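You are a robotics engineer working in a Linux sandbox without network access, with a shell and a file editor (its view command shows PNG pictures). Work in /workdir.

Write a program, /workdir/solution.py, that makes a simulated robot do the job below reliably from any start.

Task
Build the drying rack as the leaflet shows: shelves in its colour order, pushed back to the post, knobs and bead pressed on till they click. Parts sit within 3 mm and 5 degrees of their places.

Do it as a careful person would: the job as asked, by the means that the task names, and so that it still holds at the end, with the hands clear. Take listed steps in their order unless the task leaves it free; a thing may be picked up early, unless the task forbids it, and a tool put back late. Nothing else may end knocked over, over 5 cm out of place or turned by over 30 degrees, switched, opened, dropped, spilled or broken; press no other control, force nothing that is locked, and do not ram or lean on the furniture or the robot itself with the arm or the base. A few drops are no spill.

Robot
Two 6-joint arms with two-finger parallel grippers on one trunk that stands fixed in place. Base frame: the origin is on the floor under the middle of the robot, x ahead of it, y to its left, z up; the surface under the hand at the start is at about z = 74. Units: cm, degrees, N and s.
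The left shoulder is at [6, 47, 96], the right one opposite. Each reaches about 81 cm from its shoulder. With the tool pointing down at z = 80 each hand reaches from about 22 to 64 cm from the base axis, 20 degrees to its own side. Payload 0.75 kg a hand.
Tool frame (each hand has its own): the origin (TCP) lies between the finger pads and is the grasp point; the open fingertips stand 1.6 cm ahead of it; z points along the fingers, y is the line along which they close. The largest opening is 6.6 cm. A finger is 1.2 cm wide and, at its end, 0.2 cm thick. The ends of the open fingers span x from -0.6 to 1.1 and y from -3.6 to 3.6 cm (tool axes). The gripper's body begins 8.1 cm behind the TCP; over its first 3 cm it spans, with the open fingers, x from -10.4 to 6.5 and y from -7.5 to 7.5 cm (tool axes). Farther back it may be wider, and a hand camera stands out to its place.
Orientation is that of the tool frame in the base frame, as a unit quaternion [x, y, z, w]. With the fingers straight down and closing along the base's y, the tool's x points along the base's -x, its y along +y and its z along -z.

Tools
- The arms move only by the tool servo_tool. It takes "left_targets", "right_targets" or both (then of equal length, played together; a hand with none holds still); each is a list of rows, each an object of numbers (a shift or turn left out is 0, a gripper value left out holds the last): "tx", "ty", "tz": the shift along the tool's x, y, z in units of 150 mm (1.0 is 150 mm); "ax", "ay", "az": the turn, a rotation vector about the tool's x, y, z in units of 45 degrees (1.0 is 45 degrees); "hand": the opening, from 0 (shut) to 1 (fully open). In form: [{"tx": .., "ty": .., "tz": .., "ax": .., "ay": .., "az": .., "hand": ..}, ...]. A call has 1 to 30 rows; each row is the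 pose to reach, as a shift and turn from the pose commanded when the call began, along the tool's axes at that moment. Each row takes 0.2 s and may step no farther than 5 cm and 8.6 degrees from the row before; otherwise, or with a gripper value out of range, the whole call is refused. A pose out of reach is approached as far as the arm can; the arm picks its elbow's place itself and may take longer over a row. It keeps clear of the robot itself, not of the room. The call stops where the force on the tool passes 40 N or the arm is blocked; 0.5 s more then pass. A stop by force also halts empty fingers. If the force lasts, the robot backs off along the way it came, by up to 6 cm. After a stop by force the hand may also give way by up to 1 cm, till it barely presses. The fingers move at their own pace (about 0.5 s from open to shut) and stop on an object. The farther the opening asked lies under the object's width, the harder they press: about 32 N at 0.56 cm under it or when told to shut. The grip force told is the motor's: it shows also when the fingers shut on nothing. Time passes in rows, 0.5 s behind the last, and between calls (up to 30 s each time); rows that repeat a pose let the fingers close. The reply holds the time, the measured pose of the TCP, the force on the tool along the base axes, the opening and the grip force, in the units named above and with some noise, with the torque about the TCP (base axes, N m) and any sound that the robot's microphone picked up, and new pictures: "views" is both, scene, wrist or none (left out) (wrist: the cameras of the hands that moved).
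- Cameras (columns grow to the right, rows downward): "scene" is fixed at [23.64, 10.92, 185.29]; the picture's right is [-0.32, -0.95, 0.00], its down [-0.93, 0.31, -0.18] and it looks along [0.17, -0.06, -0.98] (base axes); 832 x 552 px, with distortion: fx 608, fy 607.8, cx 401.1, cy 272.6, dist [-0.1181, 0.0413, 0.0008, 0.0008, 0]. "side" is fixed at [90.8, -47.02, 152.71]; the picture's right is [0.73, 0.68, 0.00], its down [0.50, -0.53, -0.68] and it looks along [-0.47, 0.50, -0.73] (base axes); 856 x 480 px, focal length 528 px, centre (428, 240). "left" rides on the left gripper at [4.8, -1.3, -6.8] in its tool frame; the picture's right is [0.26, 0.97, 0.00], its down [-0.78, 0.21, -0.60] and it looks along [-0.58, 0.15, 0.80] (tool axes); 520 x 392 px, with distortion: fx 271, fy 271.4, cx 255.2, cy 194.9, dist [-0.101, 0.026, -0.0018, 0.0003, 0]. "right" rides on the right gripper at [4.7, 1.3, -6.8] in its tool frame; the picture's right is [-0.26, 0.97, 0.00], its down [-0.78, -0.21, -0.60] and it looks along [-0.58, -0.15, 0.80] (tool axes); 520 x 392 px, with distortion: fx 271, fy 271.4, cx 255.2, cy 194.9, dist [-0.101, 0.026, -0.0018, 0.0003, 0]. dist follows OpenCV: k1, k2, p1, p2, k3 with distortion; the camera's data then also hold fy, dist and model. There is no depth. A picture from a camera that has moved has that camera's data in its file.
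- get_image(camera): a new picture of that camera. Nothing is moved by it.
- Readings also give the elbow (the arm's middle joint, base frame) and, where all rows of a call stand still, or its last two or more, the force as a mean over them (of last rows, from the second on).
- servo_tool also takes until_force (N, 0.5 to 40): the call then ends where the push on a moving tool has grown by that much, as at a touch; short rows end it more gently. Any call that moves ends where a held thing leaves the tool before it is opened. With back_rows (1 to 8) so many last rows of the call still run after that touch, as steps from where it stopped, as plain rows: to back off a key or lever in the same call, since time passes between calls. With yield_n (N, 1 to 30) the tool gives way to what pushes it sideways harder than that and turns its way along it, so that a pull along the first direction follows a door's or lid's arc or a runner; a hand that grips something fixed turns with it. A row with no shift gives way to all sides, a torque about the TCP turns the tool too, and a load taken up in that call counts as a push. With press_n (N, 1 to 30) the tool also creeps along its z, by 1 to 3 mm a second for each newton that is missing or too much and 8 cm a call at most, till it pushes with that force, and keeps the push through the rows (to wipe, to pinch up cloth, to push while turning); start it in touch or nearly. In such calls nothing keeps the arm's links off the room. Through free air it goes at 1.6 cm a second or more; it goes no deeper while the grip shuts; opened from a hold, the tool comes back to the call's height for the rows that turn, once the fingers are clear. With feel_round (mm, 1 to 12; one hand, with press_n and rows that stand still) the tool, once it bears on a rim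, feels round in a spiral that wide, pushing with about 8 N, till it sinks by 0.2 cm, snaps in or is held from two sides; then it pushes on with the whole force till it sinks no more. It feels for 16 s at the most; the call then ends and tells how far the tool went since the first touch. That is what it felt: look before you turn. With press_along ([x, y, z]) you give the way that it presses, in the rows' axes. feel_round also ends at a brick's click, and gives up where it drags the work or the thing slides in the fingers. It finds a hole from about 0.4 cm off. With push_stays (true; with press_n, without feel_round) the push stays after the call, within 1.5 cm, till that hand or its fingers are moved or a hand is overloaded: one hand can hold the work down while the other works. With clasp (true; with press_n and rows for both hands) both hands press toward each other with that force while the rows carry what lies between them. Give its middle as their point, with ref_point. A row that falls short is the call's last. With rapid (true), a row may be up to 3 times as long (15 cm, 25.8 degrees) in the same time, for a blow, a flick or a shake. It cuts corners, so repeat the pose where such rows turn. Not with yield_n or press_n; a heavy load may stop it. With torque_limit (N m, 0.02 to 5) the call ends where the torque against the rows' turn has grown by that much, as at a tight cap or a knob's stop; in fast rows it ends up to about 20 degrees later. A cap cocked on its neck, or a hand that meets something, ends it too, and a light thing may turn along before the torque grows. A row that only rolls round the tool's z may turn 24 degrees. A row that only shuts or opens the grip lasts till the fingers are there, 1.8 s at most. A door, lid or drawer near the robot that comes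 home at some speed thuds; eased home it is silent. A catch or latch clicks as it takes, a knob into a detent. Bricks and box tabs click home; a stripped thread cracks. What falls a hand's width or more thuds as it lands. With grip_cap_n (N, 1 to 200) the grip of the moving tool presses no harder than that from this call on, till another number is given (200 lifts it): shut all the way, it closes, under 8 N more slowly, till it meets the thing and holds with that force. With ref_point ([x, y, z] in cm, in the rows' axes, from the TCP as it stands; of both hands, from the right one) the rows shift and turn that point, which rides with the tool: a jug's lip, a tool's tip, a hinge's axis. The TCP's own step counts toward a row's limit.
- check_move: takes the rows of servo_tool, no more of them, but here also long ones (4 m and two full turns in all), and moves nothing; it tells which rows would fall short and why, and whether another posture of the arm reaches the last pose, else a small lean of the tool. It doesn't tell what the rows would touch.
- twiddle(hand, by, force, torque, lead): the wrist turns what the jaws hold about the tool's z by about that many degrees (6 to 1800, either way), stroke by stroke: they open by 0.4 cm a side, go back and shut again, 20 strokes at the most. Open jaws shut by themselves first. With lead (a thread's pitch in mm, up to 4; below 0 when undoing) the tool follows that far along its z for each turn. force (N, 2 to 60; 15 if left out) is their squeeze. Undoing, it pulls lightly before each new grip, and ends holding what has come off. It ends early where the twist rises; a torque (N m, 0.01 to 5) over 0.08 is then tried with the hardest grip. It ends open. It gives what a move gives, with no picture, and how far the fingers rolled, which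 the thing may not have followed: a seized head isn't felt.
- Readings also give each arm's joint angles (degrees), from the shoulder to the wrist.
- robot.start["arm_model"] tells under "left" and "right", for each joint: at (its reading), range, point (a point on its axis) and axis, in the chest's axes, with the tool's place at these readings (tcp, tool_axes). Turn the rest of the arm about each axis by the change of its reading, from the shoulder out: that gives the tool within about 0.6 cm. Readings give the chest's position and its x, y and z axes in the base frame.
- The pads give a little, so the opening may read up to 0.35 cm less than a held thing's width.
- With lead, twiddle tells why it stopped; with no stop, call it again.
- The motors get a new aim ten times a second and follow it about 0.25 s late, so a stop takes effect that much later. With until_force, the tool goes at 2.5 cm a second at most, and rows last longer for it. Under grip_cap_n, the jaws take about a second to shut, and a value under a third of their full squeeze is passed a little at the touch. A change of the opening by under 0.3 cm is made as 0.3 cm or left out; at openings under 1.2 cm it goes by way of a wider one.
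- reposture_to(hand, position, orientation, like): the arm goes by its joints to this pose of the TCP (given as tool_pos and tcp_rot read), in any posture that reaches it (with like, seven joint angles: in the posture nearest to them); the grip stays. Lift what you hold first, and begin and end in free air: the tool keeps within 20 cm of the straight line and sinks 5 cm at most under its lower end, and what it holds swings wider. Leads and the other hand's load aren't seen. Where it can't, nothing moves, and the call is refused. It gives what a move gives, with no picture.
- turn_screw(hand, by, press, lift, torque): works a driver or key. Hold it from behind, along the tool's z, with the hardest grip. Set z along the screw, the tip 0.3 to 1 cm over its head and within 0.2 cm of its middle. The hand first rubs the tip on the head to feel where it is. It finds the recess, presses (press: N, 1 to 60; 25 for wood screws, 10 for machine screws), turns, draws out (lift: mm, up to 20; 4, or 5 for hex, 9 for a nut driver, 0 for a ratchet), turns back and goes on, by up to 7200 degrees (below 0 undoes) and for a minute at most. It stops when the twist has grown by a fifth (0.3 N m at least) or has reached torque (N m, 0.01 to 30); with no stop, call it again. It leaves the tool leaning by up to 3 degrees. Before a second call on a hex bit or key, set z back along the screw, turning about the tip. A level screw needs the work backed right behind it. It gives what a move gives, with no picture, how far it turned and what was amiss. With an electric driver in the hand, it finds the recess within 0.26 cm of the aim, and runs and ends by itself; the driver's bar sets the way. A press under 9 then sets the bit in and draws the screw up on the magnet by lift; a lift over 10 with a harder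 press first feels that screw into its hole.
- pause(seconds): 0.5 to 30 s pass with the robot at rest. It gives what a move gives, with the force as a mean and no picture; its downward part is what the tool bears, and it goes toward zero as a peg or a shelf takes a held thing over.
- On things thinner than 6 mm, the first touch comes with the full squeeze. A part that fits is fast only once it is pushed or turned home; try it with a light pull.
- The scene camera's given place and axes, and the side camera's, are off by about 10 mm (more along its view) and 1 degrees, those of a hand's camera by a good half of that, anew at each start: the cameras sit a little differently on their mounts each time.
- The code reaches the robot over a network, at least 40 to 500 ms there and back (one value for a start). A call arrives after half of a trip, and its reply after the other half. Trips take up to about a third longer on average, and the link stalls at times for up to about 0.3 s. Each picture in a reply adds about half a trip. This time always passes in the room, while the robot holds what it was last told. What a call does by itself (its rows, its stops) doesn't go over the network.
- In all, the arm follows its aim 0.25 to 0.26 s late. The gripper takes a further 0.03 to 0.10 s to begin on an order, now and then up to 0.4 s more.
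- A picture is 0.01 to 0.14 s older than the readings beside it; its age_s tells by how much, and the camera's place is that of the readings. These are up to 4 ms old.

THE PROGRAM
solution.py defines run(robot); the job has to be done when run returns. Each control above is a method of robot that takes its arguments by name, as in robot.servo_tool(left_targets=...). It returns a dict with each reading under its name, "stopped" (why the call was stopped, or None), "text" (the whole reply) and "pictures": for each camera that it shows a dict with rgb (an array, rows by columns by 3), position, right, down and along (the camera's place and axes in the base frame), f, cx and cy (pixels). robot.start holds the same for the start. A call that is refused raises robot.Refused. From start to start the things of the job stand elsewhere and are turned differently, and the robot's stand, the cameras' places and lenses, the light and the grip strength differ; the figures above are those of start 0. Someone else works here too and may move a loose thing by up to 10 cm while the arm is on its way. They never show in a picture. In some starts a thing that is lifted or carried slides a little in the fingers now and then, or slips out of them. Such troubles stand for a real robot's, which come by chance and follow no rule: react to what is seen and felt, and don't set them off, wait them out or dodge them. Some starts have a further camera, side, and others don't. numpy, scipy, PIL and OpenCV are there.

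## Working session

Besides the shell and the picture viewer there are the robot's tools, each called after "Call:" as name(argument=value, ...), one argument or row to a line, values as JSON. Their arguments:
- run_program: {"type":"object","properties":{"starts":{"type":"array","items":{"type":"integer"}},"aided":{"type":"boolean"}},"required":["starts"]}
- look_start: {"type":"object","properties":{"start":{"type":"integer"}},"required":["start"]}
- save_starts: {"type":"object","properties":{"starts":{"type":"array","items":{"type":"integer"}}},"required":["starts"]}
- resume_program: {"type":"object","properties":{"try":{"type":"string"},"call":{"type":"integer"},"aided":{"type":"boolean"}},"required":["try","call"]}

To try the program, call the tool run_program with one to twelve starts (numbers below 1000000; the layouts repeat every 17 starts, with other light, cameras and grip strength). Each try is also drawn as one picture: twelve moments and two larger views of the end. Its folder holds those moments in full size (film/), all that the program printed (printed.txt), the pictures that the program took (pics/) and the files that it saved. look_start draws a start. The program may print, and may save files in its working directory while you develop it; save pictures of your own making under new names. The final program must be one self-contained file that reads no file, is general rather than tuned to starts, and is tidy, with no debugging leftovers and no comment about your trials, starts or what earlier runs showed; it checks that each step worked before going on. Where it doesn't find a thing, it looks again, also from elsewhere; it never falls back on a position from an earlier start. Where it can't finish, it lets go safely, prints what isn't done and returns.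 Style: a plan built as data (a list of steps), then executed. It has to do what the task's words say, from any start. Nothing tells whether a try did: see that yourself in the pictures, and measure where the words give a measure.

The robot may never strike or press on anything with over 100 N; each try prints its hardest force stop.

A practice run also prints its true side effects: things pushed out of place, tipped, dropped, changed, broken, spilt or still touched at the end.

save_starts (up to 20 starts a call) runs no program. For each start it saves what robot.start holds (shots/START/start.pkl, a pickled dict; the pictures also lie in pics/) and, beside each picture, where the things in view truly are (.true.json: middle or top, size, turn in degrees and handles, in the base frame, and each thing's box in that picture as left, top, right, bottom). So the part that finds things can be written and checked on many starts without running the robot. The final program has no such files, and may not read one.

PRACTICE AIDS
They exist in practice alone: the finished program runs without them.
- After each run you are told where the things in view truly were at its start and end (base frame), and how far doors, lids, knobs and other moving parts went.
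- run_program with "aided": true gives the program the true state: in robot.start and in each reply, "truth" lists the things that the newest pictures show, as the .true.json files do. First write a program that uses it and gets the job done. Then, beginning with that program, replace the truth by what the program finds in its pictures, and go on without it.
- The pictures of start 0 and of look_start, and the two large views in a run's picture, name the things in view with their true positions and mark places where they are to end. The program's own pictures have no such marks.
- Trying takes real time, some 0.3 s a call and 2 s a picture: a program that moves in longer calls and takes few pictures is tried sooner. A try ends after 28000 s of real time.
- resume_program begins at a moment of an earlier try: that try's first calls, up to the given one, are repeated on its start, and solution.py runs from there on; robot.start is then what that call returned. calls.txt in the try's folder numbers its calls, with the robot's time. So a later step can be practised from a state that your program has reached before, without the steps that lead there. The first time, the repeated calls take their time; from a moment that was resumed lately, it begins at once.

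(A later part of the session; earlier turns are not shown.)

```bash
cd /workdir && cat src/f_belief.py src/g_space.py src/h_arms.py
```

```text
# ------------------------------------------------------------ what is where


def spread(cm, degrees):
    """Covariance of a pose from its standard deviations, each one number or three."""
    return np.diag(np.r_[np.ones(3) * cm, np.ones(3) * degrees * DEG] ** 2)


def twice(R):
    return np.kron(np.eye(2), R)


def lever(arm):
    """How the nudge of a frame shows at a point that rides with it, so far from its origin."""
    L = np.eye(6)
    L[:3, 3:] = -skew(arm)
    return L


class Belief:
    """A Kalman filter over the errors of both arms and the poses of cameras and things.

    Each camera and thing is a frame whose pose is kept relative to its parent: the room (None),
    a hand or another thing.
    """

    JOINT_ERRORS = np.array([1.0, 1.3, 1.5, 1.8, 2.0, 1.8, 0.4]) * DEG
    BUILD_ERRORS = np.r_[[0.1] * 3, [0.3 * DEG] * 2, [0.2] * 3]
    DRIFT = np.r_[[0.06] * 3, [0.17 * DEG] * 3]

    def __init__(self):
        self.cov = np.zeros((0, 0))
        self.slots, self.local, self.parent, self.errors, self.joints, self.seen_from = {}, {}, {}, {}, {}, {}
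        for hand in SIDE:
            sigma = np.r_[self.JOINT_ERRORS, self.BUILD_ERRORS, self.DRIFT]
            self.errors[hand] = np.zeros(len(sigma))
            self.reserve(hand, np.diag(sigma ** 2))

    def reserve(self, name, cov):
        if name not in self.slots:
            self.slots[name] = slice(len(self.cov), len(self.cov) + len(cov))
            self.cov = np.pad(self.cov, (0, len(cov)))
        slot = self.slots[name]
        self.cov[slot], self.cov[:, slot] = 0, 0
        self.cov[slot, slot] = cov

    def put(self, name, T, cov, parent=None):
        self.reserve(name, cov)
        self.local[name], self.parent[name] = T, parent
        self.seen_from[name] = {}

    def loosen(self, name, cov):
        """Allow for the thing having moved; cov is along its parent's axes."""
        self.cov[self.slots[name], self.slots[name]] += cov

    def fade(self, slot, kept, cov):
        """Let passing errors, whose covariance in the long run is cov, keep only a share of what they were."""
        self.cov[slot] *= kept
        self.cov[:, slot] *= kept
        self.cov[slot, slot] += cov * (1 - kept * kept)

    def arm_moved(self, hand, q):
        """Take new joint readings; what the model of the errors leaves out fades with the way gone."""
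        if hand in self.joints:
            kept = math.exp(-(norm((q - self.joints[hand]) * [1.5, 1.5, 1, 0.6, 0.8, 0.5]) / 0.9))
            stop = self.slots[hand].stop
            self.errors[hand][-6:] *= kept
            self.fade(slice(stop - 6, stop), kept, np.diag(self.DRIFT ** 2))
        self.joints[hand] = q

    def likeness(self, name, camera, cov):
        """The frame in which a camera sees a thing: a little off, by cov, and much alike from one place."""
        key, eye = name + " to the " + camera, self.pose(camera, name)[:3, 3]
        places = self.seen_from.setdefault(name, {})
        if camera not in places:
            self.put(key, np.eye(4), cov, name)
        kept = math.exp(-4 * norm(eye - places.get(camera, eye)) / norm(eye))
        self.fade(self.slots[key], kept, cov)
        self.local[key], places[camera] = blend(np.eye(4), self.local[key], kept), eye
        return key

    def error_terms(self, hand, q):
        """How the errors turn the joints, and how the rest of them nudge the tool."""
        by_joint = np.c_[np.eye(6), np.eye(6)[2] * (math.sin(q[1] + q[2]) * 2 - 1.5)]
        T, rest = forward(hand, q), np.zeros((6, 14))
        rest[:3, :3], rest[3:, 3:5], rest[:3, 5:8], rest[:, 8:] = T[:3, :3], T[:3, :2], np.eye(3), np.eye(6)
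        return by_joint, rest

    def reading_for(self, hand, T, near):
        """The joint readings at which the tool truly is at T, or None if it cannot get there."""
        by_joint, rest = self.error_terms(hand, near)
        errors = self.errors[hand]
        q = inverse(hand, nudge(T, -rest @ errors[7:]), near)
        return None if q is None else q - by_joint @ errors[:7]

    def world(self, name):
        """The pose of a frame in the room, and its change with each number of the filter."""
        J = np.zeros((6, len(self.cov)))
        if name is None:
            return np.eye(4), J
        if name in SIDE:
            by_joint, rest = self.error_terms(name, self.joints[name])
            q = self.joints[name] + by_joint @ self.errors[name][:7]
            J[:, self.slots[name]] = np.c_[jacobian(name, q) @ by_joint, rest]
            return nudge(forward(name, q), rest @ self.errors[name][7:]), J
        P, J = self.world(self.parent[name])
        T = P @ self.local[name]
        J = lever(T[:3, 3] - P[:3, 3]) @ J
        J[:, self.slots[name]] += twice(P[:3, :3])
        return T, J

    def relative(self, origin, name):
        (A, JA), (B, JB) = self.world(origin), self.world(name)
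        return inv(A) @ B, twice(A[:3, :3].T) @ (JB - lever(B[:3, 3] - A[:3, 3]) @ JA)

    def pose(self, name, origin=None):
        return self.relative(origin, name)[0]

    def doubt(self, name, origin=None):
        J = self.relative(origin, name)[1]
        return J @ self.cov @ J.T

    def attach(self, name, parent):
        """From now on the thing rides with another parent."""
        T, J = self.relative(parent, name)
        self.cov[self.slots[name]] = J @ self.cov
        self.cov[:, self.slots[name]] = self.cov @ J.T
        self.local[name], self.parent[name] = T, parent

    def learn(self, origin, name, information, pull):
        """Take a measurement of a relative pose: pull is its information times its offset from the belief."""
        J = self.relative(origin, name)[1]
        link = J @ self.cov
        gain = link.T @ np.linalg.inv(np.eye(6) + information @ link @ J.T)
        self.cov -= gain @ information @ link
        self.cov = (self.cov + self.cov.T) / 2
        change = gain @ pull
        for key, slot in self.slots.items():
            if key in SIDE:
                self.errors[key] += change[slot]
            else:
                self.local[key] = nudge(self.local[key], change[slot])

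    def assume(self, origin, name, T, cov):
        """Take it that the thing lies at T, as nearly as cov tells."""
        information = np.linalg.inv(cov)
        self.learn(origin, name, information, information @ offset(self.pose(name, origin), T))

    def rides(self, name, other):
        """Whether the frame is the other one or rides with it."""
        return name == other or (name in self.parent and self.rides(self.parent[name], other))

    def holder(self, name):
        """The hand that the thing rides with, if any."""
        return next((hand for hand in SIDE if self.rides(name, hand)), None)
# ------------------------------------------------------- room for the arms

PLATFORM = 83.6
FURNITURE = Boxes.join([Boxes.of((18, 110, -90, 90, 60, TABLE)),
                        Boxes.of((-40, 18, -75, 75, 60, PLATFORM), margin=1.3),
                        Boxes.of((-22, -8, -6, 6, 83, 190), margin=1.0)])
POSTURE_LOW = np.array([-120, -70, 22, -168, 10, -171]) * DEG
POSTURE_HIGH = np.array([120, 67, 168, 168, 120, 171]) * DEG
SAFE_GAP = 2.0


def postures_for(hand, poses):
    """Joint angles for tool poses, and whether they keep well within the joints' ranges."""
    q, reached = solve(hand, np.asarray(poses))
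    return q, reached & ((q > POSTURE_LOW) & (q < POSTURE_HIGH)).all(-1)


def posture(hand, T):
    q, good = postures_for(hand, T)
    return q if good else None


def line_postures(hand, poses):
    """The postures for lines of tool poses, and whether each can be had, following on those before it."""
    q, good = postures_for(hand, poses)
    good[..., 1:] &= np.abs(np.diff(q, axis=-2)).max(-1) < 2.0
    return q, np.logical_and.accumulate(good, -1)


def strain(q):
    """How awkward postures are: nearly stretched, near a limit or with the wrist nearly straight."""
    slack = np.minimum(q - POSTURE_LOW, POSTURE_HIGH - q) / (np.array([20, 12, 28, 60, 25, 15]) * DEG)
    return np.maximum(1 - slack, 0) ** 2 @ [1, 1, 3, 1, 2, 1.5] + 0.15 * q[..., 3] ** 2


def arm_boxes(hand, q, opening):
    T = forward(hand, q)
    return Boxes.join([finger_boxes(opening).at(T), HAND_BODY.at(T), link_boxes(hand, [q])])


class Space:
    """What one arm has to keep clear of.

    The fingers may touch the things in touch; load is what rides with the tool, as boxes in its frame.
    """

    def __init__(self, hand, opening, obstacles, touch=(), load=None):
        self.hand, self.fingers, self.load = hand, finger_boxes(opening), load
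        self.obstacles = Boxes.join(obstacles)
        self.all = Boxes.join([self.obstacles, *touch])

    def rooms(self, postures):
        """For each posture, how much room is left to the fingers, the hand's body, the links and the load."""
        poses = forward(self.hand, np.array(postures))
        sets = [(self.fingers.at(poses), self.obstacles), (HAND_BODY.at(poses), self.all),
                (link_boxes(self.hand, postures), self.all)]
        if self.load is not None:
            sets.append((self.load.at(poses), self.all))
        return np.array([boxes.room(others).reshape(len(poses), -1).min(1) for boxes, others in sets])

    def room(self, postures):
        return self.rooms(postures).min(0)

    def route(self, start, goal):
        """Postures from start to goal, such that the straight joint moves between them are clear."""
        rng = np.random.default_rng(0)
        nodes = [start, goal] + [q for end in (start, goal) for q in self.ways_out(end)]
        ends = self.room([start, goal]) - 0.15
        for least, gain, more in ((SAFE_GAP, 0.12, 0), (SAFE_GAP, 0.12, 25), (1.4, 0.05, 25), (0.8, 0, 40)):
            for _ in range(more):
                q = start + (goal - start) * rng.uniform() + rng.normal(size=6) * [0.4, 0.3, 0.3, 0.3, 0.3, 0.5]
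                nodes.append(np.clip(q - [0, 0.3, 0, 0, 0, 0], POSTURE_LOW, POSTURE_HIGH))
            free = nodes[:2] + [q for q, room in zip(nodes[2:], self.room(nodes[2:])) if room >= least]

            def clear(i, j):
                size = joint_way(free[i], free[j])
                t = np.linspace(0, 1, int(size / 2.0) + 3)
                need = np.full(len(t), least)
                for node, way in ((i, t), (j, 1 - t)):
                    if node < 2:
                        need = np.minimum(need, ends[node] + gain * size * way)
                return (self.room(free[i] + t[:, None] * (free[j] - free[i])) >= need).all()

            path = shortest_path(joint_way(np.array(free)[:, None], np.array(free)) + 8, clear)
            if path:
                return [free[i] for i in path]
        return None

    def ways_out(self, q):
        """Postures above, behind and nearer to the shoulder than the given one."""
        T = forward(self.hand, q)
        inward, back = unit((shoulder(self.hand) - T[:3, 3]) * [1, 1, 0]), -T[:3, 2]
        steps = [EZ * 4, EZ * 10, EZ * 18 + inward * 5, back * 3, back * 7, back * 4 + EZ * 3, inward * 8 + EZ * 3,
                 inward * 3 + EZ * 4, inward * 16 + EZ * 12]
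        found, good = postures_for(self.hand, moved(T, steps))
        raised = [np.clip(q + np.array([0, -a, a * b, 0, a * (1 - b), 0]) * DEG, POSTURE_LOW, POSTURE_HIGH)
                  for a, b in ((6, 0), (18, 0), (40, 0.4))]
        return list(found[good]) + raised


def joint_way(a, b):
    """About how far the hand goes between two postures."""
    return np.linalg.norm((a - b) * [50, 50, 42, 22, 24, 15], axis=-1)


def shortest_path(lengths, clear=lambda i, j: True):
    """The shortest chain of nodes from the first to the second whose links are clear, tested as needed."""
    lengths, tested = np.array(lengths, float), set()
    while True:
        far, before = dijkstra(lengths, indices=0, return_predecessors=True)
        if not np.isfinite(far[1]):
            return None
        path = [1]
        while path[0]:
            path.insert(0, before[path[0]])
        for i, j in zip(path, path[1:]):
            if (i, j) not in tested:
                tested.add((i, j))
                if not clear(i, j):
                    lengths[i, j] = lengths[j, i] = np.inf
                    break
        else:
            return path
# ------------------------------------------------------------ moving the arms

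STIFFNESS = np.array([130.0, 210.0, 220.0, 80.0, 120.0, 20.0]) * 100
PLAY = np.array([0.11, 1.05, 0.33, 0.12, 0.14, 0.14]) * DEG
JITTER = np.array([0.06, 0.08, 0.12, 0.11, 0.14, 0.14]) * DEG
LOCK = 1.4 * DEG
FINGERTIP = np.array([0.38, 0, TIP])


class Trouble(Exception):
    """A step did not go as it should; it may be tried again."""


class Lead:
    """How far one arm's command is ahead of its joints.

    Friction holds a joint until the command leads it by its play. Lead and play are learnt from each free move.
    """

    def __init__(self):
        self.now, self.play = np.zeros(6), PLAY.copy()
        self.cov = np.zeros((6, 2, 2))
        self.cov[:, 1, 1] = (0.2 * PLAY) ** 2
        self.forget()

    def forget(self):
        self.now = np.zeros(6)
        self.cov[:, 0, 0], self.cov[:, 0, 1], self.cov[:, 1, 0] = (0.7 * DEG) ** 2, 0, 0

    def commands(self, q, targets, take_up):
        """The commands that take the joints through the targets, and the way each joint goes last."""
        lead, way, commands = np.clip(self.now, -1.4 * self.play, 1.4 * self.play), np.zeros(6), []
        if all(abs(target[1] - q[1]) < 0.012 * DEG for target in targets):
            lead[1] = np.clip(lead[1], -0.3 * DEG, 0.3 * DEG)
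        for target in targets:
            moves = np.abs(target - q) > 0.012 * DEG
            way = np.where(moves, np.sign(target - q), way)
            before, lead = lead, np.where(moves, way * self.play, lead)
            if take_up and abs(lead[1] - before[1]) > 0.8 * DEG:
                commands.append(q + before + 0.85 * (lead - before))
            q = np.where(moves, target, q)
            commands.append(q + lead)
        return commands, way

    def learn(self, way, travel):
        self.cov[:, 0, 0] += (0.02 * DEG) ** 2 + (0.008 * norm(travel)) ** 2
        self.cov[:, 1, 1] += (min(0.1 * norm(travel), 0.12) * PLAY) ** 2
        for j in np.flatnonzero(way):
            row = np.array([1.0, -way[j]])
            error = way[j] * self.play[j] - self.now[j]
            variance = row @ self.cov[j] @ row + JITTER[j] ** 2 * (1 + 20 * norm(travel))
            gain = self.cov[j] @ row / max(variance, error ** 2 / 6)
            change = gain * error
            self.cov[j] -= np.outer(gain, row @ self.cov[j])
            self.now[j] += change[0]
            self.play[j] = np.clip(self.play[j] + change[1], 0.5 * PLAY[j], 1.6 * PLAY[j])


class Arms:
    """Both arms, told where the tool is truly to be."""

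    def __init__(self, robot, belief):
        self.robot, self.belief = robot, belief
        self.lead = {hand: Lead() for hand in SIDE}
        self.opening, self.clicks = {}, 0
        self.read(robot.start)

    def listen(self, reply):
        self.clicks += any(sound in str(reply.get("heard", "")) for sound in ("snap", "click"))

    def read(self, reply):
        self.reply = reply
        self.listen(reply)
        for hand in SIDE:
            self.read_tool(hand, tool_of(reply, hand), joints_of(reply, hand))
            self.opening[hand] = reply[hand + "_grip_width"]
        return reply

    def read_tool(self, hand, T, rough):
        q = inverse(hand, T, rough)
        q = rough if q is None or np.abs(q - rough).max() > 1.5 * DEG else q
        if hand in self.belief.joints:
            self.lead[hand].now -= q - self.belief.joints[hand]
        self.belief.arm_moved(hand, q)

    def tool(self, hand):
        return self.belief.pose(hand)

    def posture(self, hand):
        q = inverse(hand, self.tool(hand), self.belief.joints[hand])
        return self.belief.joints[hand] if q is None else q

    def play(self, targets, openings=None, free=True, hold=1):
        """Take the joints of one or both arms through target readings in one call, then hold for some rows."""
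        arguments, rapid, ways = {}, False, {}
        before = dict(self.belief.joints)
        for hand, path in targets.items():
            lead = self.lead[hand]
            commands, ways[hand] = lead.commands(before[hand], path, len(targets) == 1 and len(path) < 14)
            commands += commands[-1:] * hold
            poses = [forward(hand, q) for q in [before[hand] + lead.now] + commands]
            rapid |= any(cm > 4.9 or angle > 8.4 * DEG for cm, angle in map(gap, poses, poses[1:]))
            steps = [inv(poses[0]) @ T for T in poses[1:]]
            rows = [dict(zip(("tx", "ty", "tz", "ax", "ay", "az"), map(float, np.r_[D[:3, 3] / 15, w / (45 * DEG)])))
                    for D, w in zip(steps, unwrapped_turns(steps))]
            if openings and openings.get(hand) is not None:
                rows[0]["hand"] = float(np.clip(openings[hand] / OPEN, 0, 1))
            arguments[hand + "_targets"] = rows
            lead.now = commands[-1] - before[hand]
        if rapid:
            arguments["rapid"] = True
        try:
            reply = self.read(self.robot.servo_tool(**arguments))
        except self.robot.Refused as refusal:
            for hand in targets:
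                self.lead[hand].forget()
            raise Trouble("the move was refused: %s" % refusal) from refusal
        hindered = reply["stopped"] or next((reply[key] for key in reply if "out of reach" in key), None)
        for hand in targets:
            if hindered:
                self.lead[hand].forget()
            elif free:
                self.lead[hand].learn(ways[hand], np.abs(self.belief.joints[hand] - before[hand]))
        if hindered:
            raise Trouble("the move was hindered: %s" % hindered)
        return reply

    def reading(self, hand, T, near):
        q = self.belief.reading_for(hand, T, near)
        if q is None or (q < JOINT_LOW).any() or (q > JOINT_HIGH).any():
            raise Trouble("out of the %s arm's reach" % hand)
        return q

    def readings(self, hand, poses, point=None, axis=None):
        """The joint readings for tool poses.

        If only a point of the tool has to be exact, or an axis through it, the tool rather leans
        a little than stir the stiff shoulder.
        """
        found = [self.belief.joints[hand]]
        for T in poses:
            found.append(self.reading(hand, T, found[-1]))
        turns = [found[0][1] - q[1] for q in found[1:]]
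        if point is not None and np.abs(turns).max() < LOCK:
            weights = np.eye(6)
            weights[3:, 3:] = 4 * np.eye(3) if axis is None else 8 * np.eye(3) - 7 * np.outer(axis, axis)
            for q, T, back in zip(found[1:], poses, turns):
                J = weights @ lever(T[:3, :3] @ point) @ jacobian(hand, q)
                q += np.insert(np.linalg.lstsq(np.delete(J, 1, 1), -J[:, 1] * back, rcond=None)[0], 1, back)
        return found[1:]

    def follow(self, hand, postures, opening=None, pace=1.0):
        """Go through postures by straight joint moves, easing into and out of each."""
        path = []
        for a, b in zip(postures, postures[1:]):
            poses = forward(hand, np.linspace(a, b, 7))
            cm, angle = 6 * np.max(list(map(gap, poses, poses[1:])), axis=0)
            count = int(max(cm / 5.0, angle / (11 * DEG), np.abs(b - a).max() / (12 * DEG)) / pace) + 2
            t = np.arange(1, count + 1) / count
            path += [a + (b - a) * k for k in t - 0.08 * np.sin(2 * np.pi * t)]
        path = [self.reading(hand, forward(hand, q), q) for q in path]
        self.run(hand, path, opening, hold=2)

    def run(self, hand, path, opening=None, free=True, hold=1):
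        """Play target readings, in as many calls as they need."""
        parts = np.array_split(np.array(path), (len(path) - 1) // 27 + 1)
        for k, part in enumerate(parts):
            last = k == len(parts) - 1
            self.play({hand: list(part)}, {hand: opening}, free and last, hold * last)

    def line(self, hand, goal, step=2.0, opening=None, free=True, point=None):
        """Take the tool straight to a pose, so many cm a row."""
        start = self.tool(hand)
        cm, angle = gap(start, goal)
        count = int(max(cm / step, angle / (6 * DEG))) + 1
        poses = [blend(start, goal, (k + 1) / count) for k in range(count)]
        self.run(hand, self.readings(hand, poses, point), opening, free)

    def miss(self, hand, goal, point):
        """How far a point that rides with the tool is from where it would be at the goal."""
        return apply(goal, point) - apply(self.tool(hand), point)

    def settle(self, hand, goal, point, way, within, tries=3):
        """Correct the tool in free air until a point that rides with it lies on a line along a way."""
        for _ in range(tries):
            miss = self.miss(hand, goal, point)
            if norm(miss - 0.75 * way * (way @ miss)) < within:
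                break
            self.line(hand, moved(goal, way * min(0.1, max(0.0, -way @ miss))), point=point)

    @staticmethod
    def strained(hand, q, point, force):
        """How far the joints' aims have to lead for a point of the tool to press with a force."""
        arm = forward(hand, q)[:3, :3] @ np.asarray(point, float)
        return jacobian(hand, q).T @ np.r_[force, np.cross(arm, force)] / STIFFNESS

    def grip(self, hand, opening):
        """Open or shut the fingers, and tell where they have stopped."""
        row = {"hand": float(np.clip(opening / OPEN, 0, 1))}
        self.read(self.robot.servo_tool(**{hand + "_targets": [row]}))
        return self.opening[hand]


def unwrapped_turns(steps):
    """Rotation vectors of the steps, each as near as may be to the one before."""
    last = np.zeros(3)
    for D in steps:
        w = rotvec(D[:3, :3])
        other = w * (1 - 2 * np.pi / max(norm(w), 1e-9))
        last = w if norm(w - last) <= norm(other - last) else other
        yield last
```

```bash
cd /workdir && cat src/i_eyes.py src/j_find.py; cat dev/devrun.py
```

```text
# ------------------------------------------------------------------- seeing

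SURE, FAINT = 0.5, 0.38
SHIFTED = spread((0.7, 0.7, 0.15), (2, 2, 7))
SLIPPED = spread((0.9, 0.05, 1.1), (1.5, 8, 1.5))


class Eyes:
    """Fits the things' shapes to pictures and tells the belief."""

    def __init__(self, robot, belief, arms):
        self.robot, self.belief, self.arms = robot, belief, arms
        self.to_tool, self.details, self.slack = {}, {}, {}
        for camera, picture in robot.start["pictures"].items():
            if camera in SIDE:
                self.to_tool[camera] = inv(camera_pose(picture)) @ tool_of(robot.start, camera)
                mount = find_mount(camera, [(View(picture), arms.opening[camera])])[0]
                belief.put(camera + " camera", mount, spread((0.03, 0.03, 0.06), 0.25), camera)
            else:
                T = camera_pose(picture)
                axes = twice(T[:3, :3])
                belief.put(camera + " camera", T, axes @ spread((1.0, 1.0, 1.8), 1.0) @ axes.T)

    def picture(self, camera):
        reply = self.robot.get_image(camera=camera)
        picture = reply["pictures"][camera]
        self.arms.listen(reply)
        if camera in SIDE:
            self.arms.read_tool(camera, camera_pose(picture) @ self.to_tool[camera], self.belief.joints[camera])
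        return View(picture)

    def screens(self, camera, members):
        """What may stand between a camera and some things."""
        belief, found = self.belief, []
        back = inv(belief.pose(camera + " camera"))
        for hand in SIDE:
            if hand == camera:
                found += finger_screens(belief.local[hand + " camera"], self.arms.opening[hand])
            else:
                found.append((arm_boxes(hand, self.arms.posture(hand), self.arms.opening[hand]), back, 0.1))
        return found + [(kind.shape, back @ belief.pose(other), -0.04) for other, kind in KINDS.items()
                        if other in belief.local and other not in (*members, *BOARDS)]

    def members(self, name):
        """The thing and all that is joined to it, with their poses on it."""
        return {other: self.belief.pose(other, name) for other in KINDS if self.belief.rides(other, name)}

    def mind(self, detail, name, members, middle, reach, cm):
        """Make a frame of the edges within reach of a point of a thing; they may lie so many cm off their place."""
        self.details[detail] = members, middle, reach
        self.belief.put(detail, np.eye(4), spread(cm, 0.001), name)

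    def in_fingers(self, name, cov):
        """The covariance of a held thing's pose that comes of its moving about the fingertips."""
        arm = lever(self.belief.local[name][:3, 3] - FINGERTIP)
        return arm @ cov @ arm.T

    def look(self, camera, *names):
        """Take a picture, and tell which of the things it shows where they are thought to be, or near there."""
        view = self.picture(camera)
        return {name for name in names if self.see(camera, view, name)}

    def see(self, camera, view, name):
        """True if the thing is found, False if it is missing, None if too little of it can be seen."""
        belief, eye = self.belief, camera + " camera"
        prior, doubt = belief.pose(name, eye), belief.doubt(name, eye)
        axes = twice(belief.pose(belief.parent[name], eye)[:3, :3])
        held = belief.parent[name] in SIDE
        slack = self.in_fingers(name, SLIPPED) if held else self.slack.get(name, SHIFTED)
        members, *within = self.details.get(name) or [self.members(name)]
        shape = Group([(KINDS[other].shape, T) for other, T in members.items()], *within)
        screens = self.screens(camera, members)
        cov = doubt + spread(0.06, 0.2 if within else 0.5)
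        match = fit_shape(view, shape, prior, cov, screens)
        if match is None:
            return None
        bold = not within and belief.holder(name) in (None, camera) and len(match.points) > 35
        if bold and match.support < SURE + (0.25 if held else 0.12):
            wide = doubt + axes @ slack @ axes.T
            other = fit_shape(view, shape, prior, wide, screens)
            if other is not None and other.support > match.support + 0.08 and len(other.points) > 30:
                match, cov = other, wide
        noise, back = self.noise(view, match), twice(match.pose[:3, :3].T)
        seen = belief.likeness(name, eye, back @ noise @ back.T)
        damp = np.linalg.inv(np.eye(6) + match.information @ noise * 0.16)
        information, doubt = damp @ match.information, belief.doubt(seen, eye)
        pull = damp @ ((match.information + np.linalg.inv(cov)) @ offset(prior, match.pose)
                       - match.information @ offset(prior, belief.pose(seen, eye)))
        surprise = pull @ np.linalg.lstsq(information + information @ doubt @ information, pull, rcond=1e-9)[0]
        trace("see", camera, name, view, match, prior, surprise)
        if match.support < (FAINT if surprise < 25 else SURE if bold else np.inf):
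            return False
        if surprise > 25:
            belief.loosen(name, slack)
        belief.learn(eye, seen, information, pull)
        return True

    @staticmethod
    def noise(view, match):
        """How far off a match may be because a picture shows edges a little beside the shape's."""
        middle = match.points.mean(0)
        far, sight = norm(middle), unit(middle)
        aside = match.points - np.outer(match.points @ sight, sight)
        _, sizes, ways = np.linalg.svd(aside / np.sqrt(len(aside)), full_matrices=False)
        size = match.points.std(0).sum() * 0.8
        wide, thin = (0.012 + 0.25 * far / view.focal[0]) / np.clip([size, 1.8 * sizes[1]], 0.2, size)
        axes = lever(match.pose[:3, 3] - middle) @ twice(frame((0, 0, 0), sight, ways[0])[:3, :3])
        across = 0.008 + 0.0006 * far
        return axes @ spread((across, across, far * (thin + 0.001)), 0.08 + 0.6 * np.array([thin, thin, wide]) / DEG) @ axes.T


def trace(*what):
    pass
# ------------------------------------------------------------------ finding

CELL = 0.2
SQUARES = np.dstack(np.meshgrid(np.arange(22, 92, CELL), np.arange(-76, 76, CELL), indexing="ij"))
FACING = -90 * DEG
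ICONS = [(-7.8, 17.0, 0), (5.7, 17.0, 0), (19.2, 17.0, 0), (-7.8, 8.4, 0)]


def tint(rgb):
    """A colour apart from its brightness: its red and its blue against its green."""
    level = np.log(rgb + 12.0)
    return level[..., [0, 2]] - level[..., [1]]


def alike(rgb, name):
    """How near colours are to a thing's, from 0 to 1; paler and deeper shades count as nearer than other hues."""
    wanted = next(np.array(TINTS[word]) for word in name.split() if word in TINTS)
    (a, b), depth = unit(wanted), norm(wanted)
    apart = (tint(rgb) - wanted) @ [[a, -b], [b, a]] / (0.08 + depth * np.array([0.2, 0.1]))
    return np.exp(-0.5 * (apart ** 2).sum(-1)).astype(np.float32)


def is_small(name):
    return KINDS[name].shape.radius < 2


def plan_of(view, camera, height):
    """A picture redrawn as a plan of the table at some height; it is black where the picture ends."""
    P = apply(inv(camera), np.dstack([SQUARES, np.full(SQUARES.shape[:2], height)]))
    return View({"rgb": sample(view.rgb, view.project(P)) * view.shows(P)[..., None], "f": 1, "cx": 0, "cy": 0})


def from_above(shape, rest):
    """The level edges of a lying shape as seen from above, their tangents, and points spread over its top."""
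    eye = apply(inv(rest), EZ * 500)
    points, tangents = shape.outline(eye)
    seen = np.flatnonzero(~shape.hides(eye, points, -0.025) & (np.abs(tangents @ rest[2, :3]) < 0.5))
    seen = seen[::len(seen) // 110 + 1]
    corners = apply(rest, shape.corners)
    inner = np.random.default_rng(0).uniform(corners.min(0), corners.max(0), (400, 3)) * [1, 1, 0] - EZ
    inner = inner[shape.hides(eye, apply(inv(rest), inner), -0.1)][:40]
    return apply(rest, points[seen]), tangents[seen] @ rest[:3, :3].T, inner


def peaks(scores, count, apart):
    """The places in a map of the highest scores that lie so many cells apart."""
    scores = scores.copy()
    for _ in range(count):
        i, j = np.unravel_index(scores.argmax(), scores.shape)
        yield i, j
        scores[max(i - apart, 0):i + apart + 1, max(j - apart, 0):j + apart + 1] = -np.inf


def sweep_outline(view, camera, name, rest, yaws, count):
    """Slide a lying thing's outline and colour over the table: the best scores, with its poses over the floor."""
    shape, pad = KINDS[name].shape, 130
    points, tangents, inner = from_above(shape, rest)
    middle = np.r_[apply(rest, shape.centre)[:2], np.median(points[:, 2])]
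    height = TABLE + middle[2] + (0 if name in BOARDS else BOARD / 2)
    plan = plan_of(view, camera, height)
    maps = np.concatenate([plan.edge_map(2) / len(points), [alike(plan.image, name) * plan.rgb.any(2) / len(inner)]])
    maps = np.pad(maps, ((0, 0), (pad, pad), (pad, pad)))
    maps = {(i, j): maps[:, i::2, j::2].copy() for i in (0, 1) for j in (0, 1)}
    rows, columns = SQUARES[::2, ::2].shape[:2]
    best, turned = np.zeros((2, rows, columns), np.float32)
    for yaw in np.arange(*yaws, 0.5 / shape.radius):
        R = about(2, yaw)
        bins = np.round((np.pi - yaw - np.arctan2(tangents[:, 1], tangents[:, 0])) / np.pi * View.BINS).astype(int) % View.BINS
        cells = np.round((np.r_[points, inner] - middle) @ R[:2].T / CELL).astype(int) + pad
        sums = np.zeros((2, rows, columns), np.float32)
        for k, (i, j) in zip([*bins, *[View.BINS] * len(inner)], cells):
            sums[k // View.BINS] += maps[i % 2, j % 2][k, i // 2:i // 2 + rows, j // 2:j // 2 + columns]
        total = sums[0] * np.sqrt(sums[1])
        turned[total > best] = yaw
        best = np.maximum(best, total)
    return [(best[i, j], flat(*SQUARES[2 * i, 2 * j], 0, turned[i, j]) @ moved(rest, -middle * [1, 1, 0]))
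            for i, j in peaks(best, count, int(shape.radius))]


def sweep_colour(view, camera, name, count):
    """Search the table for a small spot of a thing's colour: the best scores, with its poses over the floor."""
    plan = plan_of(view, camera, TABLE + 1.5)
    far = np.hypot(*np.mgrid[-12:13, -12:13]) * CELL
    core, ring = far < 0.85, (far > 1.7) & (far < 2.3)
    scores = cv2.filter2D(alike(plan.image, name), -1, core / core.sum() - 1.3 * ring / ring.sum())
    scores = cv2.GaussianBlur(scores, (0, 0), 1.2)
    return [(scores[i, j], shift(*SQUARES[i, j]) @ KINDS[name].rests[0]) for i, j in peaks(scores, count, 9)]


def sweep_leaflet(view, camera):
    """The pose at which the leaflet's rim is brightest against what lies round it."""
    sheet = KINDS["leaflet"].shape
    points, tangents = sheet.points[::20], sheet.tangents[::20]
    outward = np.cross(LEANING[:3, 2], tangents)
    white = np.log(cv2.GaussianBlur(cv2.dilate(view.image.min(2), np.ones((3, 3))), (0, 0), 1.5) + 12)
    grid = np.array([(x, y, TABLE) for x in np.arange(54, 84, 1.2) for y in np.arange(-36, 36, 1.2)])
    best = (-np.inf, None)
    for yaw in FACING + np.arange(-39, 40, 3) * DEG:
        rims = [apply(inv(camera), grid[:, None] + (points + outward * side) @ about(2, yaw).T) for side in (-1.0, 1.5)]
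        inside, outside = [sample(white, view.project(P)) for P in rims]
        seen = view.shows(rims[1])
        scores = (np.clip(inside - outside, -0.35, 0.35) * seen).sum(1) / np.sqrt(seen.sum(1) + 10)
        if scores.max() > best[0]:
            best = scores.max(), flat(*grid[scores.argmax()], yaw)
    return best[1]


def colour_order(view, leaflet):
    """The colours of the knobs in the leaflet's steps, whose pose in the camera's frame is given; None if unclear."""
    patch = np.array([(x, y, 0) for x in np.linspace(-1, 1, 9) for y in np.linspace(-1, 1, 9)])
    P = apply(leaflet @ LEANING, np.array(ICONS)[:, None] + patch)
    if not view.shows(P).all():
        return None
    rgb = sample(view.image, view.project(P))
    scores = {colour: np.sort(alike(rgb, colour))[:, -12:].mean(1) for colour in COLOURS}
    ranked = sorted((sum(scores[c][k] for k, c in enumerate(order)), order) for order in itertools.permutations(COLOURS))
    trace("note", "order %s %.2f" % (ranked[-1][1], ranked[-1][0] - ranked[-2][0]))
    return ranked[-1][1] if ranked[-1][0] > ranked[-2][0] + 0.3 else None


def clutter_in(view, camera):
    """The middles of the squares of the table, 4 cm wide, that something with a colour and a pattern of its own covers."""
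    plan = plan_of(view, camera, TABLE + 4)
    seen, tints = plan.rgb.any(2), tint(plan.image)
    bare = np.median(tints[seen & (alike(plan.image, "table") > 0.3)], axis=0)
    other = cv2.blur(((np.linalg.norm(tints - bare, axis=2) > 0.11) & seen).astype(np.float32), (20, 20))
    pattern = cv2.blur(plan.edge_map(1).max(0), (30, 30))
    rows, columns = np.nonzero(((other > 0.5) & (pattern > 0.2))[10::20, 10::20])
    return np.c_[SQUARES[10::20, 10::20][rows, columns], np.full(len(rows), TABLE + 4)]


def hole_shows(view, name, T):
    """Whether the end of a round part that faces the camera has a hole; T is its pose in the camera's frame."""
    radius, half = BEAD if name == "bead" else KNOB
    out = circle(1.0)[0]
    face = EZ * half * np.sign(inv(T)[2, 3])
    core, ring = [sample(view.image, view.project(apply(T, face + out * r))[None])[0].sum(1) for r in (0.2, 0.68)]
    trace("hole", view, name, T, np.median(core) / np.median(ring))
    return np.median(core) < 0.8 * np.median(ring)
"""Development harness: tracing, truth start, checkpoints."""
import lib
from lib import *
import traceback
class Counted:
    def __init__(s,robot,n=0): s.robot=robot; s.n=n; s.start=robot.start; s.Refused=robot.Refused; s.last=robot.start; s.truth={}
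    def __getattr__(s,k):
        f=getattr(s.robot,k)
        def g(**kw):
            r=f(**kw); s.n+=1
            if 'time' in r: s.last=r
            extra={a:b for a,b in r.items() if not a.startswith(('left_','right_','chest','time','text','pictures','truth','stopped','taken','stops so','left joints','right joints'))}
            if extra or r['stopped']: log('   !',k,r['stopped'],extra)
            CALLS.append((s.n,k,kw,{a:b for a,b in r.items() if a not in('pictures','text')}))
            return r
        return g
CALLS=[]; G={}
def log(*a):
    R=G.get('robot'); line=('%4d %6.1f '%(R.n,R.last['time']) if R else '')+' '.join(str(x) for x in a).replace('array','')
    G['file'].write(line+'\n'); G['file'].flush()
U=np.array([1,1,1,57.3,57.3,57.3])
def trace(kind,*a):
    if kind=='see':
        cam,name,view,m,prior,sur=a
        log('  see',cam,name,'sup %.2f n %d far %.0f sur %.0f'%(m.support,len(m.points),norm(m.points.mean(0)),sur),offset(prior,m.pose)*U)
        if G.get('view') is not view: G['view']=view; G['im']=cv2.resize(view.rgb[...,::-1],None,fx=2,fy=2,interpolation=cv2.INTER_CUBIC)
        for u,v in (view.project(m.points)+0.5)*2-0.5: cv2.circle(G['im'],(int(round(u)),int(round(v))),1,(0,255,0) if m.support>=lib.SURE else (255,0,255),-1)
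        os.makedirs('ov',exist_ok=True); cv2.imwrite('ov/%03d_%s.jpg'%(G['robot'].n,cam),G['im'])
    elif kind=='nose':
        b,h=a; seat=b.seats[h.name]; P=b.belief.pose('nose','mouth')@inv(h.put); sh=b.short(h); S=seat.before(sh)
        log('  nose %5.2f'%sh,apply(P,seat.nose)-apply(S,seat.nose),offset(S,P)[3:]/DEG,b.arms.reply[h.hand+'_contact_force'],'sd',np.sqrt(np.diag((lambda L:L@b.belief.doubt('nose','mouth')@L.T)(lever(apply(P,seat.nose)-(P@h.put)[:3,3])))[:3]))
    elif kind=='press':
        b,sunk,N,goals=a
        log('  press',N,'sunk %.2f'%sunk,*[(hand,offset(goals[hand],b.arms.tool(hand))*U,b.arms.reply[hand+'_contact_force']) for hand in goals])
    elif kind=='spot':
        cam,name,sc,T=a; t=G.get('truth',{}).get(name)
        log('  spot',cam,name,sc,'' if T is None else T[:3,3],'' if t is None or T is None else 'err %s %.0f'%(T[:3,3]-t[:3,3],gap(T,t)[1]/DEG))
    elif kind=='hole':
        view,name,T,ratio=a; u,v=view.project(T[:3,3]).astype(int); im=np.pad(view.rgb,((40,40),(40,40),(0,0)))[v:v+80,u:u+80,::-1]
        log('  hole',name,'%.2f slant %.2f'%(ratio,unit(inv(T)[:3,3])[2])); os.makedirs('ov',exist_ok=True); cv2.imwrite('ov/hole_%03d_%03d.png'%(G['robot'].n,ratio*100),im)
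    elif kind=='trouble': log('TROUBLE',a[0])
    elif kind=='seat': log('  seat',a[0],a[1]*U)
    else: log(' ',kind,*a)
lib.trace=trace
def start_truth(layout):
    th={}
    for f in glob.glob(f'/workdir/shots/{layout}/pics/*.true.json'):
        for t in json.load(open(f))['things']: th[t['name'],tuple(t['centre'])]=t
    return list(th.values())
def which_layout(start):
    b=[t for t in start['truth'] if t['name']=='rack base'][0]['centre']
    return min(range(17),key=lambda s:norm(np.array([t for t in start_truth(s) if t['name']=='rack base'][0]['centre'])-b))
def colour_of(layout,t):
    st=pickle.load(open(f'/workdir/shots/{layout}/start.pkl','rb')); best=None
    for cam in('scene','side'):
        p=st['pictures'][cam]; v=View(p)
        for tt in json.load(open(f'/workdir/shots/{layout}/pics/000_{cam}.true.json'))['things']:
            if tt['name']==t['name'] and tt['centre']==t['centre'] and 'box' in tt:
                x0,y0,x1,y1=tt['box']; px=v.rgb[max(y0,0):y1,max(x0,0):x1].reshape(-1,3).astype(float); r,g,b=px.T; s=px.sum(1)+30
                sc={'blue':((b-r)/s>0.2)&(b>g*1.2)&(g>r),'green':((g-r)/s>0.15)&(g>b*1.2),'yellow':((g-b)/s>0.24)&(r>g),'red':((r-g)/s>0.3)}
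                for c,m in sc.items():
                    if (c in('blue','yellow'))==(t['centre'][1]>np.mean([u['centre'][1] for u in start_truth(layout) if u['name']=='side panel'])) and len(m) and (best is None or m.mean()>best[0]): best=(m.mean(),c)
    return best[1] if best else '?'
def true_poses(layout):
    out={}; T=start_truth(layout); pans=sorted([t for t in T if t['name']=='side panel'],key=lambda t:-t['centre'][1])
    for t,nm,sg in zip(pans,('left','right'),(1,-1)):
        yaw=(t['yaw']-(0 if sg>0 else 180))*DEG; P=flat(*t['centre'][:2],74.6+TENON,yaw)@shift(-0.4*sg,0,0); out[nm+' panel']=P
        out[nm+' board']=moved(P@shift(12.5*sg,-10,0),EZ*(74-P[2,3]))
    for t in T:
        n=t['name']; c=np.array(t['centre']); yaw=t.get('yaw',0)*DEG
        if n=='rack base': out['base']=flat(c[0],c[1],76,yaw)
        if n=='stop post': out['post']=flat(c[0],c[1],74.6,0)
        if n=='yoke': out['yoke']=flat(c[0],c[1],76.03,yaw)
        if n=='handle rod': out['rod']=frame(c,out['left board'][:3,0],EZ)@shift(z=-6.42)
        if n=='end bead': out['bead']=frame(c,out['right board'][:3,0],EZ)
        if n=='slatted shelf': out[colour_of(layout,t)+' shelf']=flat(c[0],c[1],c[2]-0.89,yaw)@shift(0,2.28,0)
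        if n=='shelf knob': out[colour_of(layout,t)+' knob']=flat(*c,0)@turn(EX,(t['tilt'] if t['tilt']>60 else 0)*DEG)
    for kind in(' shelf',' knob'):
        if '?'+kind in out: out[[c+kind for c in COLOURS if c+kind not in out][0]]=out.pop('?'+kind)
    return out
def init_from_truth(b,layout):
    for n,T in true_poses(layout).items():
        b.belief.put(n,T,spread((0.15,0.15,0.05),(0.3,0.3,1.0)) if 'shelf' not in n and 'knob' not in n else spread(0.2,(3,3,1)))
def save(b,step):
    R=G['robot']; b.arms.robot=b.eyes.robot=None; rep=b.arms.reply; b.arms.reply=None
    pickle.dump(b,open('ck_%03d_%s.pkl'%(R.n,step.replace(' ','_')),'wb')); b.arms.robot=b.eyes.robot=R; b.arms.reply=rep
def begin(robot,n=0):
    G['file']=open('log.txt','w'); G['robot']=Counted(robot,n); return G['robot']
def load(robot,path):
    n=int(os.path.basename(path)[3:6]); R=begin(robot,n); b=pickle.load(open(path,'rb')); b.arms.robot=b.eyes.robot=R; b.belief.__dict__.setdefault("seen_from",{}); b.eyes.__dict__.setdefault("details",{}); b.eyes.__dict__.setdefault("slack",{}); b.__dict__.setdefault('clicked',set()); b.arms.__dict__.setdefault('clicks',0); b.fixed=[FURNITURE]; b.__dict__.setdefault('clutter',Boxes.of()); b.__dict__.setdefault('decoys',[]); b.__dict__.setdefault('overhead',['scene']); b.arms.read(R.start); return b
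def finish():
    pickle.dump(CALLS,open('calls.pkl','wb'))
SHORT={'look over the table':'survey','read the leaflet':'leaflet','set the base straight':'base','press the bead on':'bead','check the rack':'check','take the hands away':'end'}
for i,c in enumerate(COLOURS): SHORT['slide shelf %d in'%(i+1)]=c+' shelf'; SHORT['press knob %d on'%(i+1)]=c+' knob'
def short(step): return SHORT.get(step.text,step.text.replace('fit the ',''))
def steps(b,plan):
    try:
        for step in plan:
            save(b,short(step)); log('STEP',short(step))
            if b.perform(step): log('GIVE UP'); b.give_up(); print('failed',step.text); break
    except Exception as e:
        log(traceback.format_exc()); print('crashed',step.text,repr(e))
    finish()
def find_ck(start):
    """The newest checkpoint that was saved at the moment this resumed try begins."""
    best=None
    for f in sorted(glob.glob('/workdir/runs/*/ck_*.pkl')):
        d=os.path.dirname(f); n=int(os.path.basename(f)[3:6])
        if not os.path.exists(d+'/log.txt'): continue
        if d not in G: G[d]={int(l[:4]):float(l[5:12]) for l in open(d+'/log.txt') if l[:4].strip().isdigit() and ' STEP ' in l}
        if abs(G[d].get(n,-9)-start['time'])<3.0:
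            b=pickle.load(open(f,'rb'))
            e=sum(norm(b.belief.joints[h]-joints_of(start,h)) for h in SIDE)+abs(G[d][n]-start['time'])*0.001
            if best is None or e<=best[0]+1e-9: best=e,f
    return best[1]
def resume(robot):
    f=find_ck(robot.start); b=load(robot,f); log('from',f); b.__class__=Worker
    for k,v in dict(lost=set(),failed=[],engaged=None,latest=None).items(): b.__dict__.setdefault(k,v)
    b.seats=dict(SEATS)
    for i,c in enumerate(COLOURS): b.seats[c+' shelf']=shelf_seat(i); b.seats[c+' knob']=knob_seat(c)
    return b,os.path.basename(f)[7:-4].replace('_',' ')
def guess_layout(start):
    p=np.array(start['pictures']['scene']['position'])
    for f in glob.glob('/workdir/shots/*/start.pkl'):
        if norm(np.array(pickle.load(open(f,'rb'))['pictures']['scene']['position'])-p)<0.05: return int(f.split('/')[-2])%17
```

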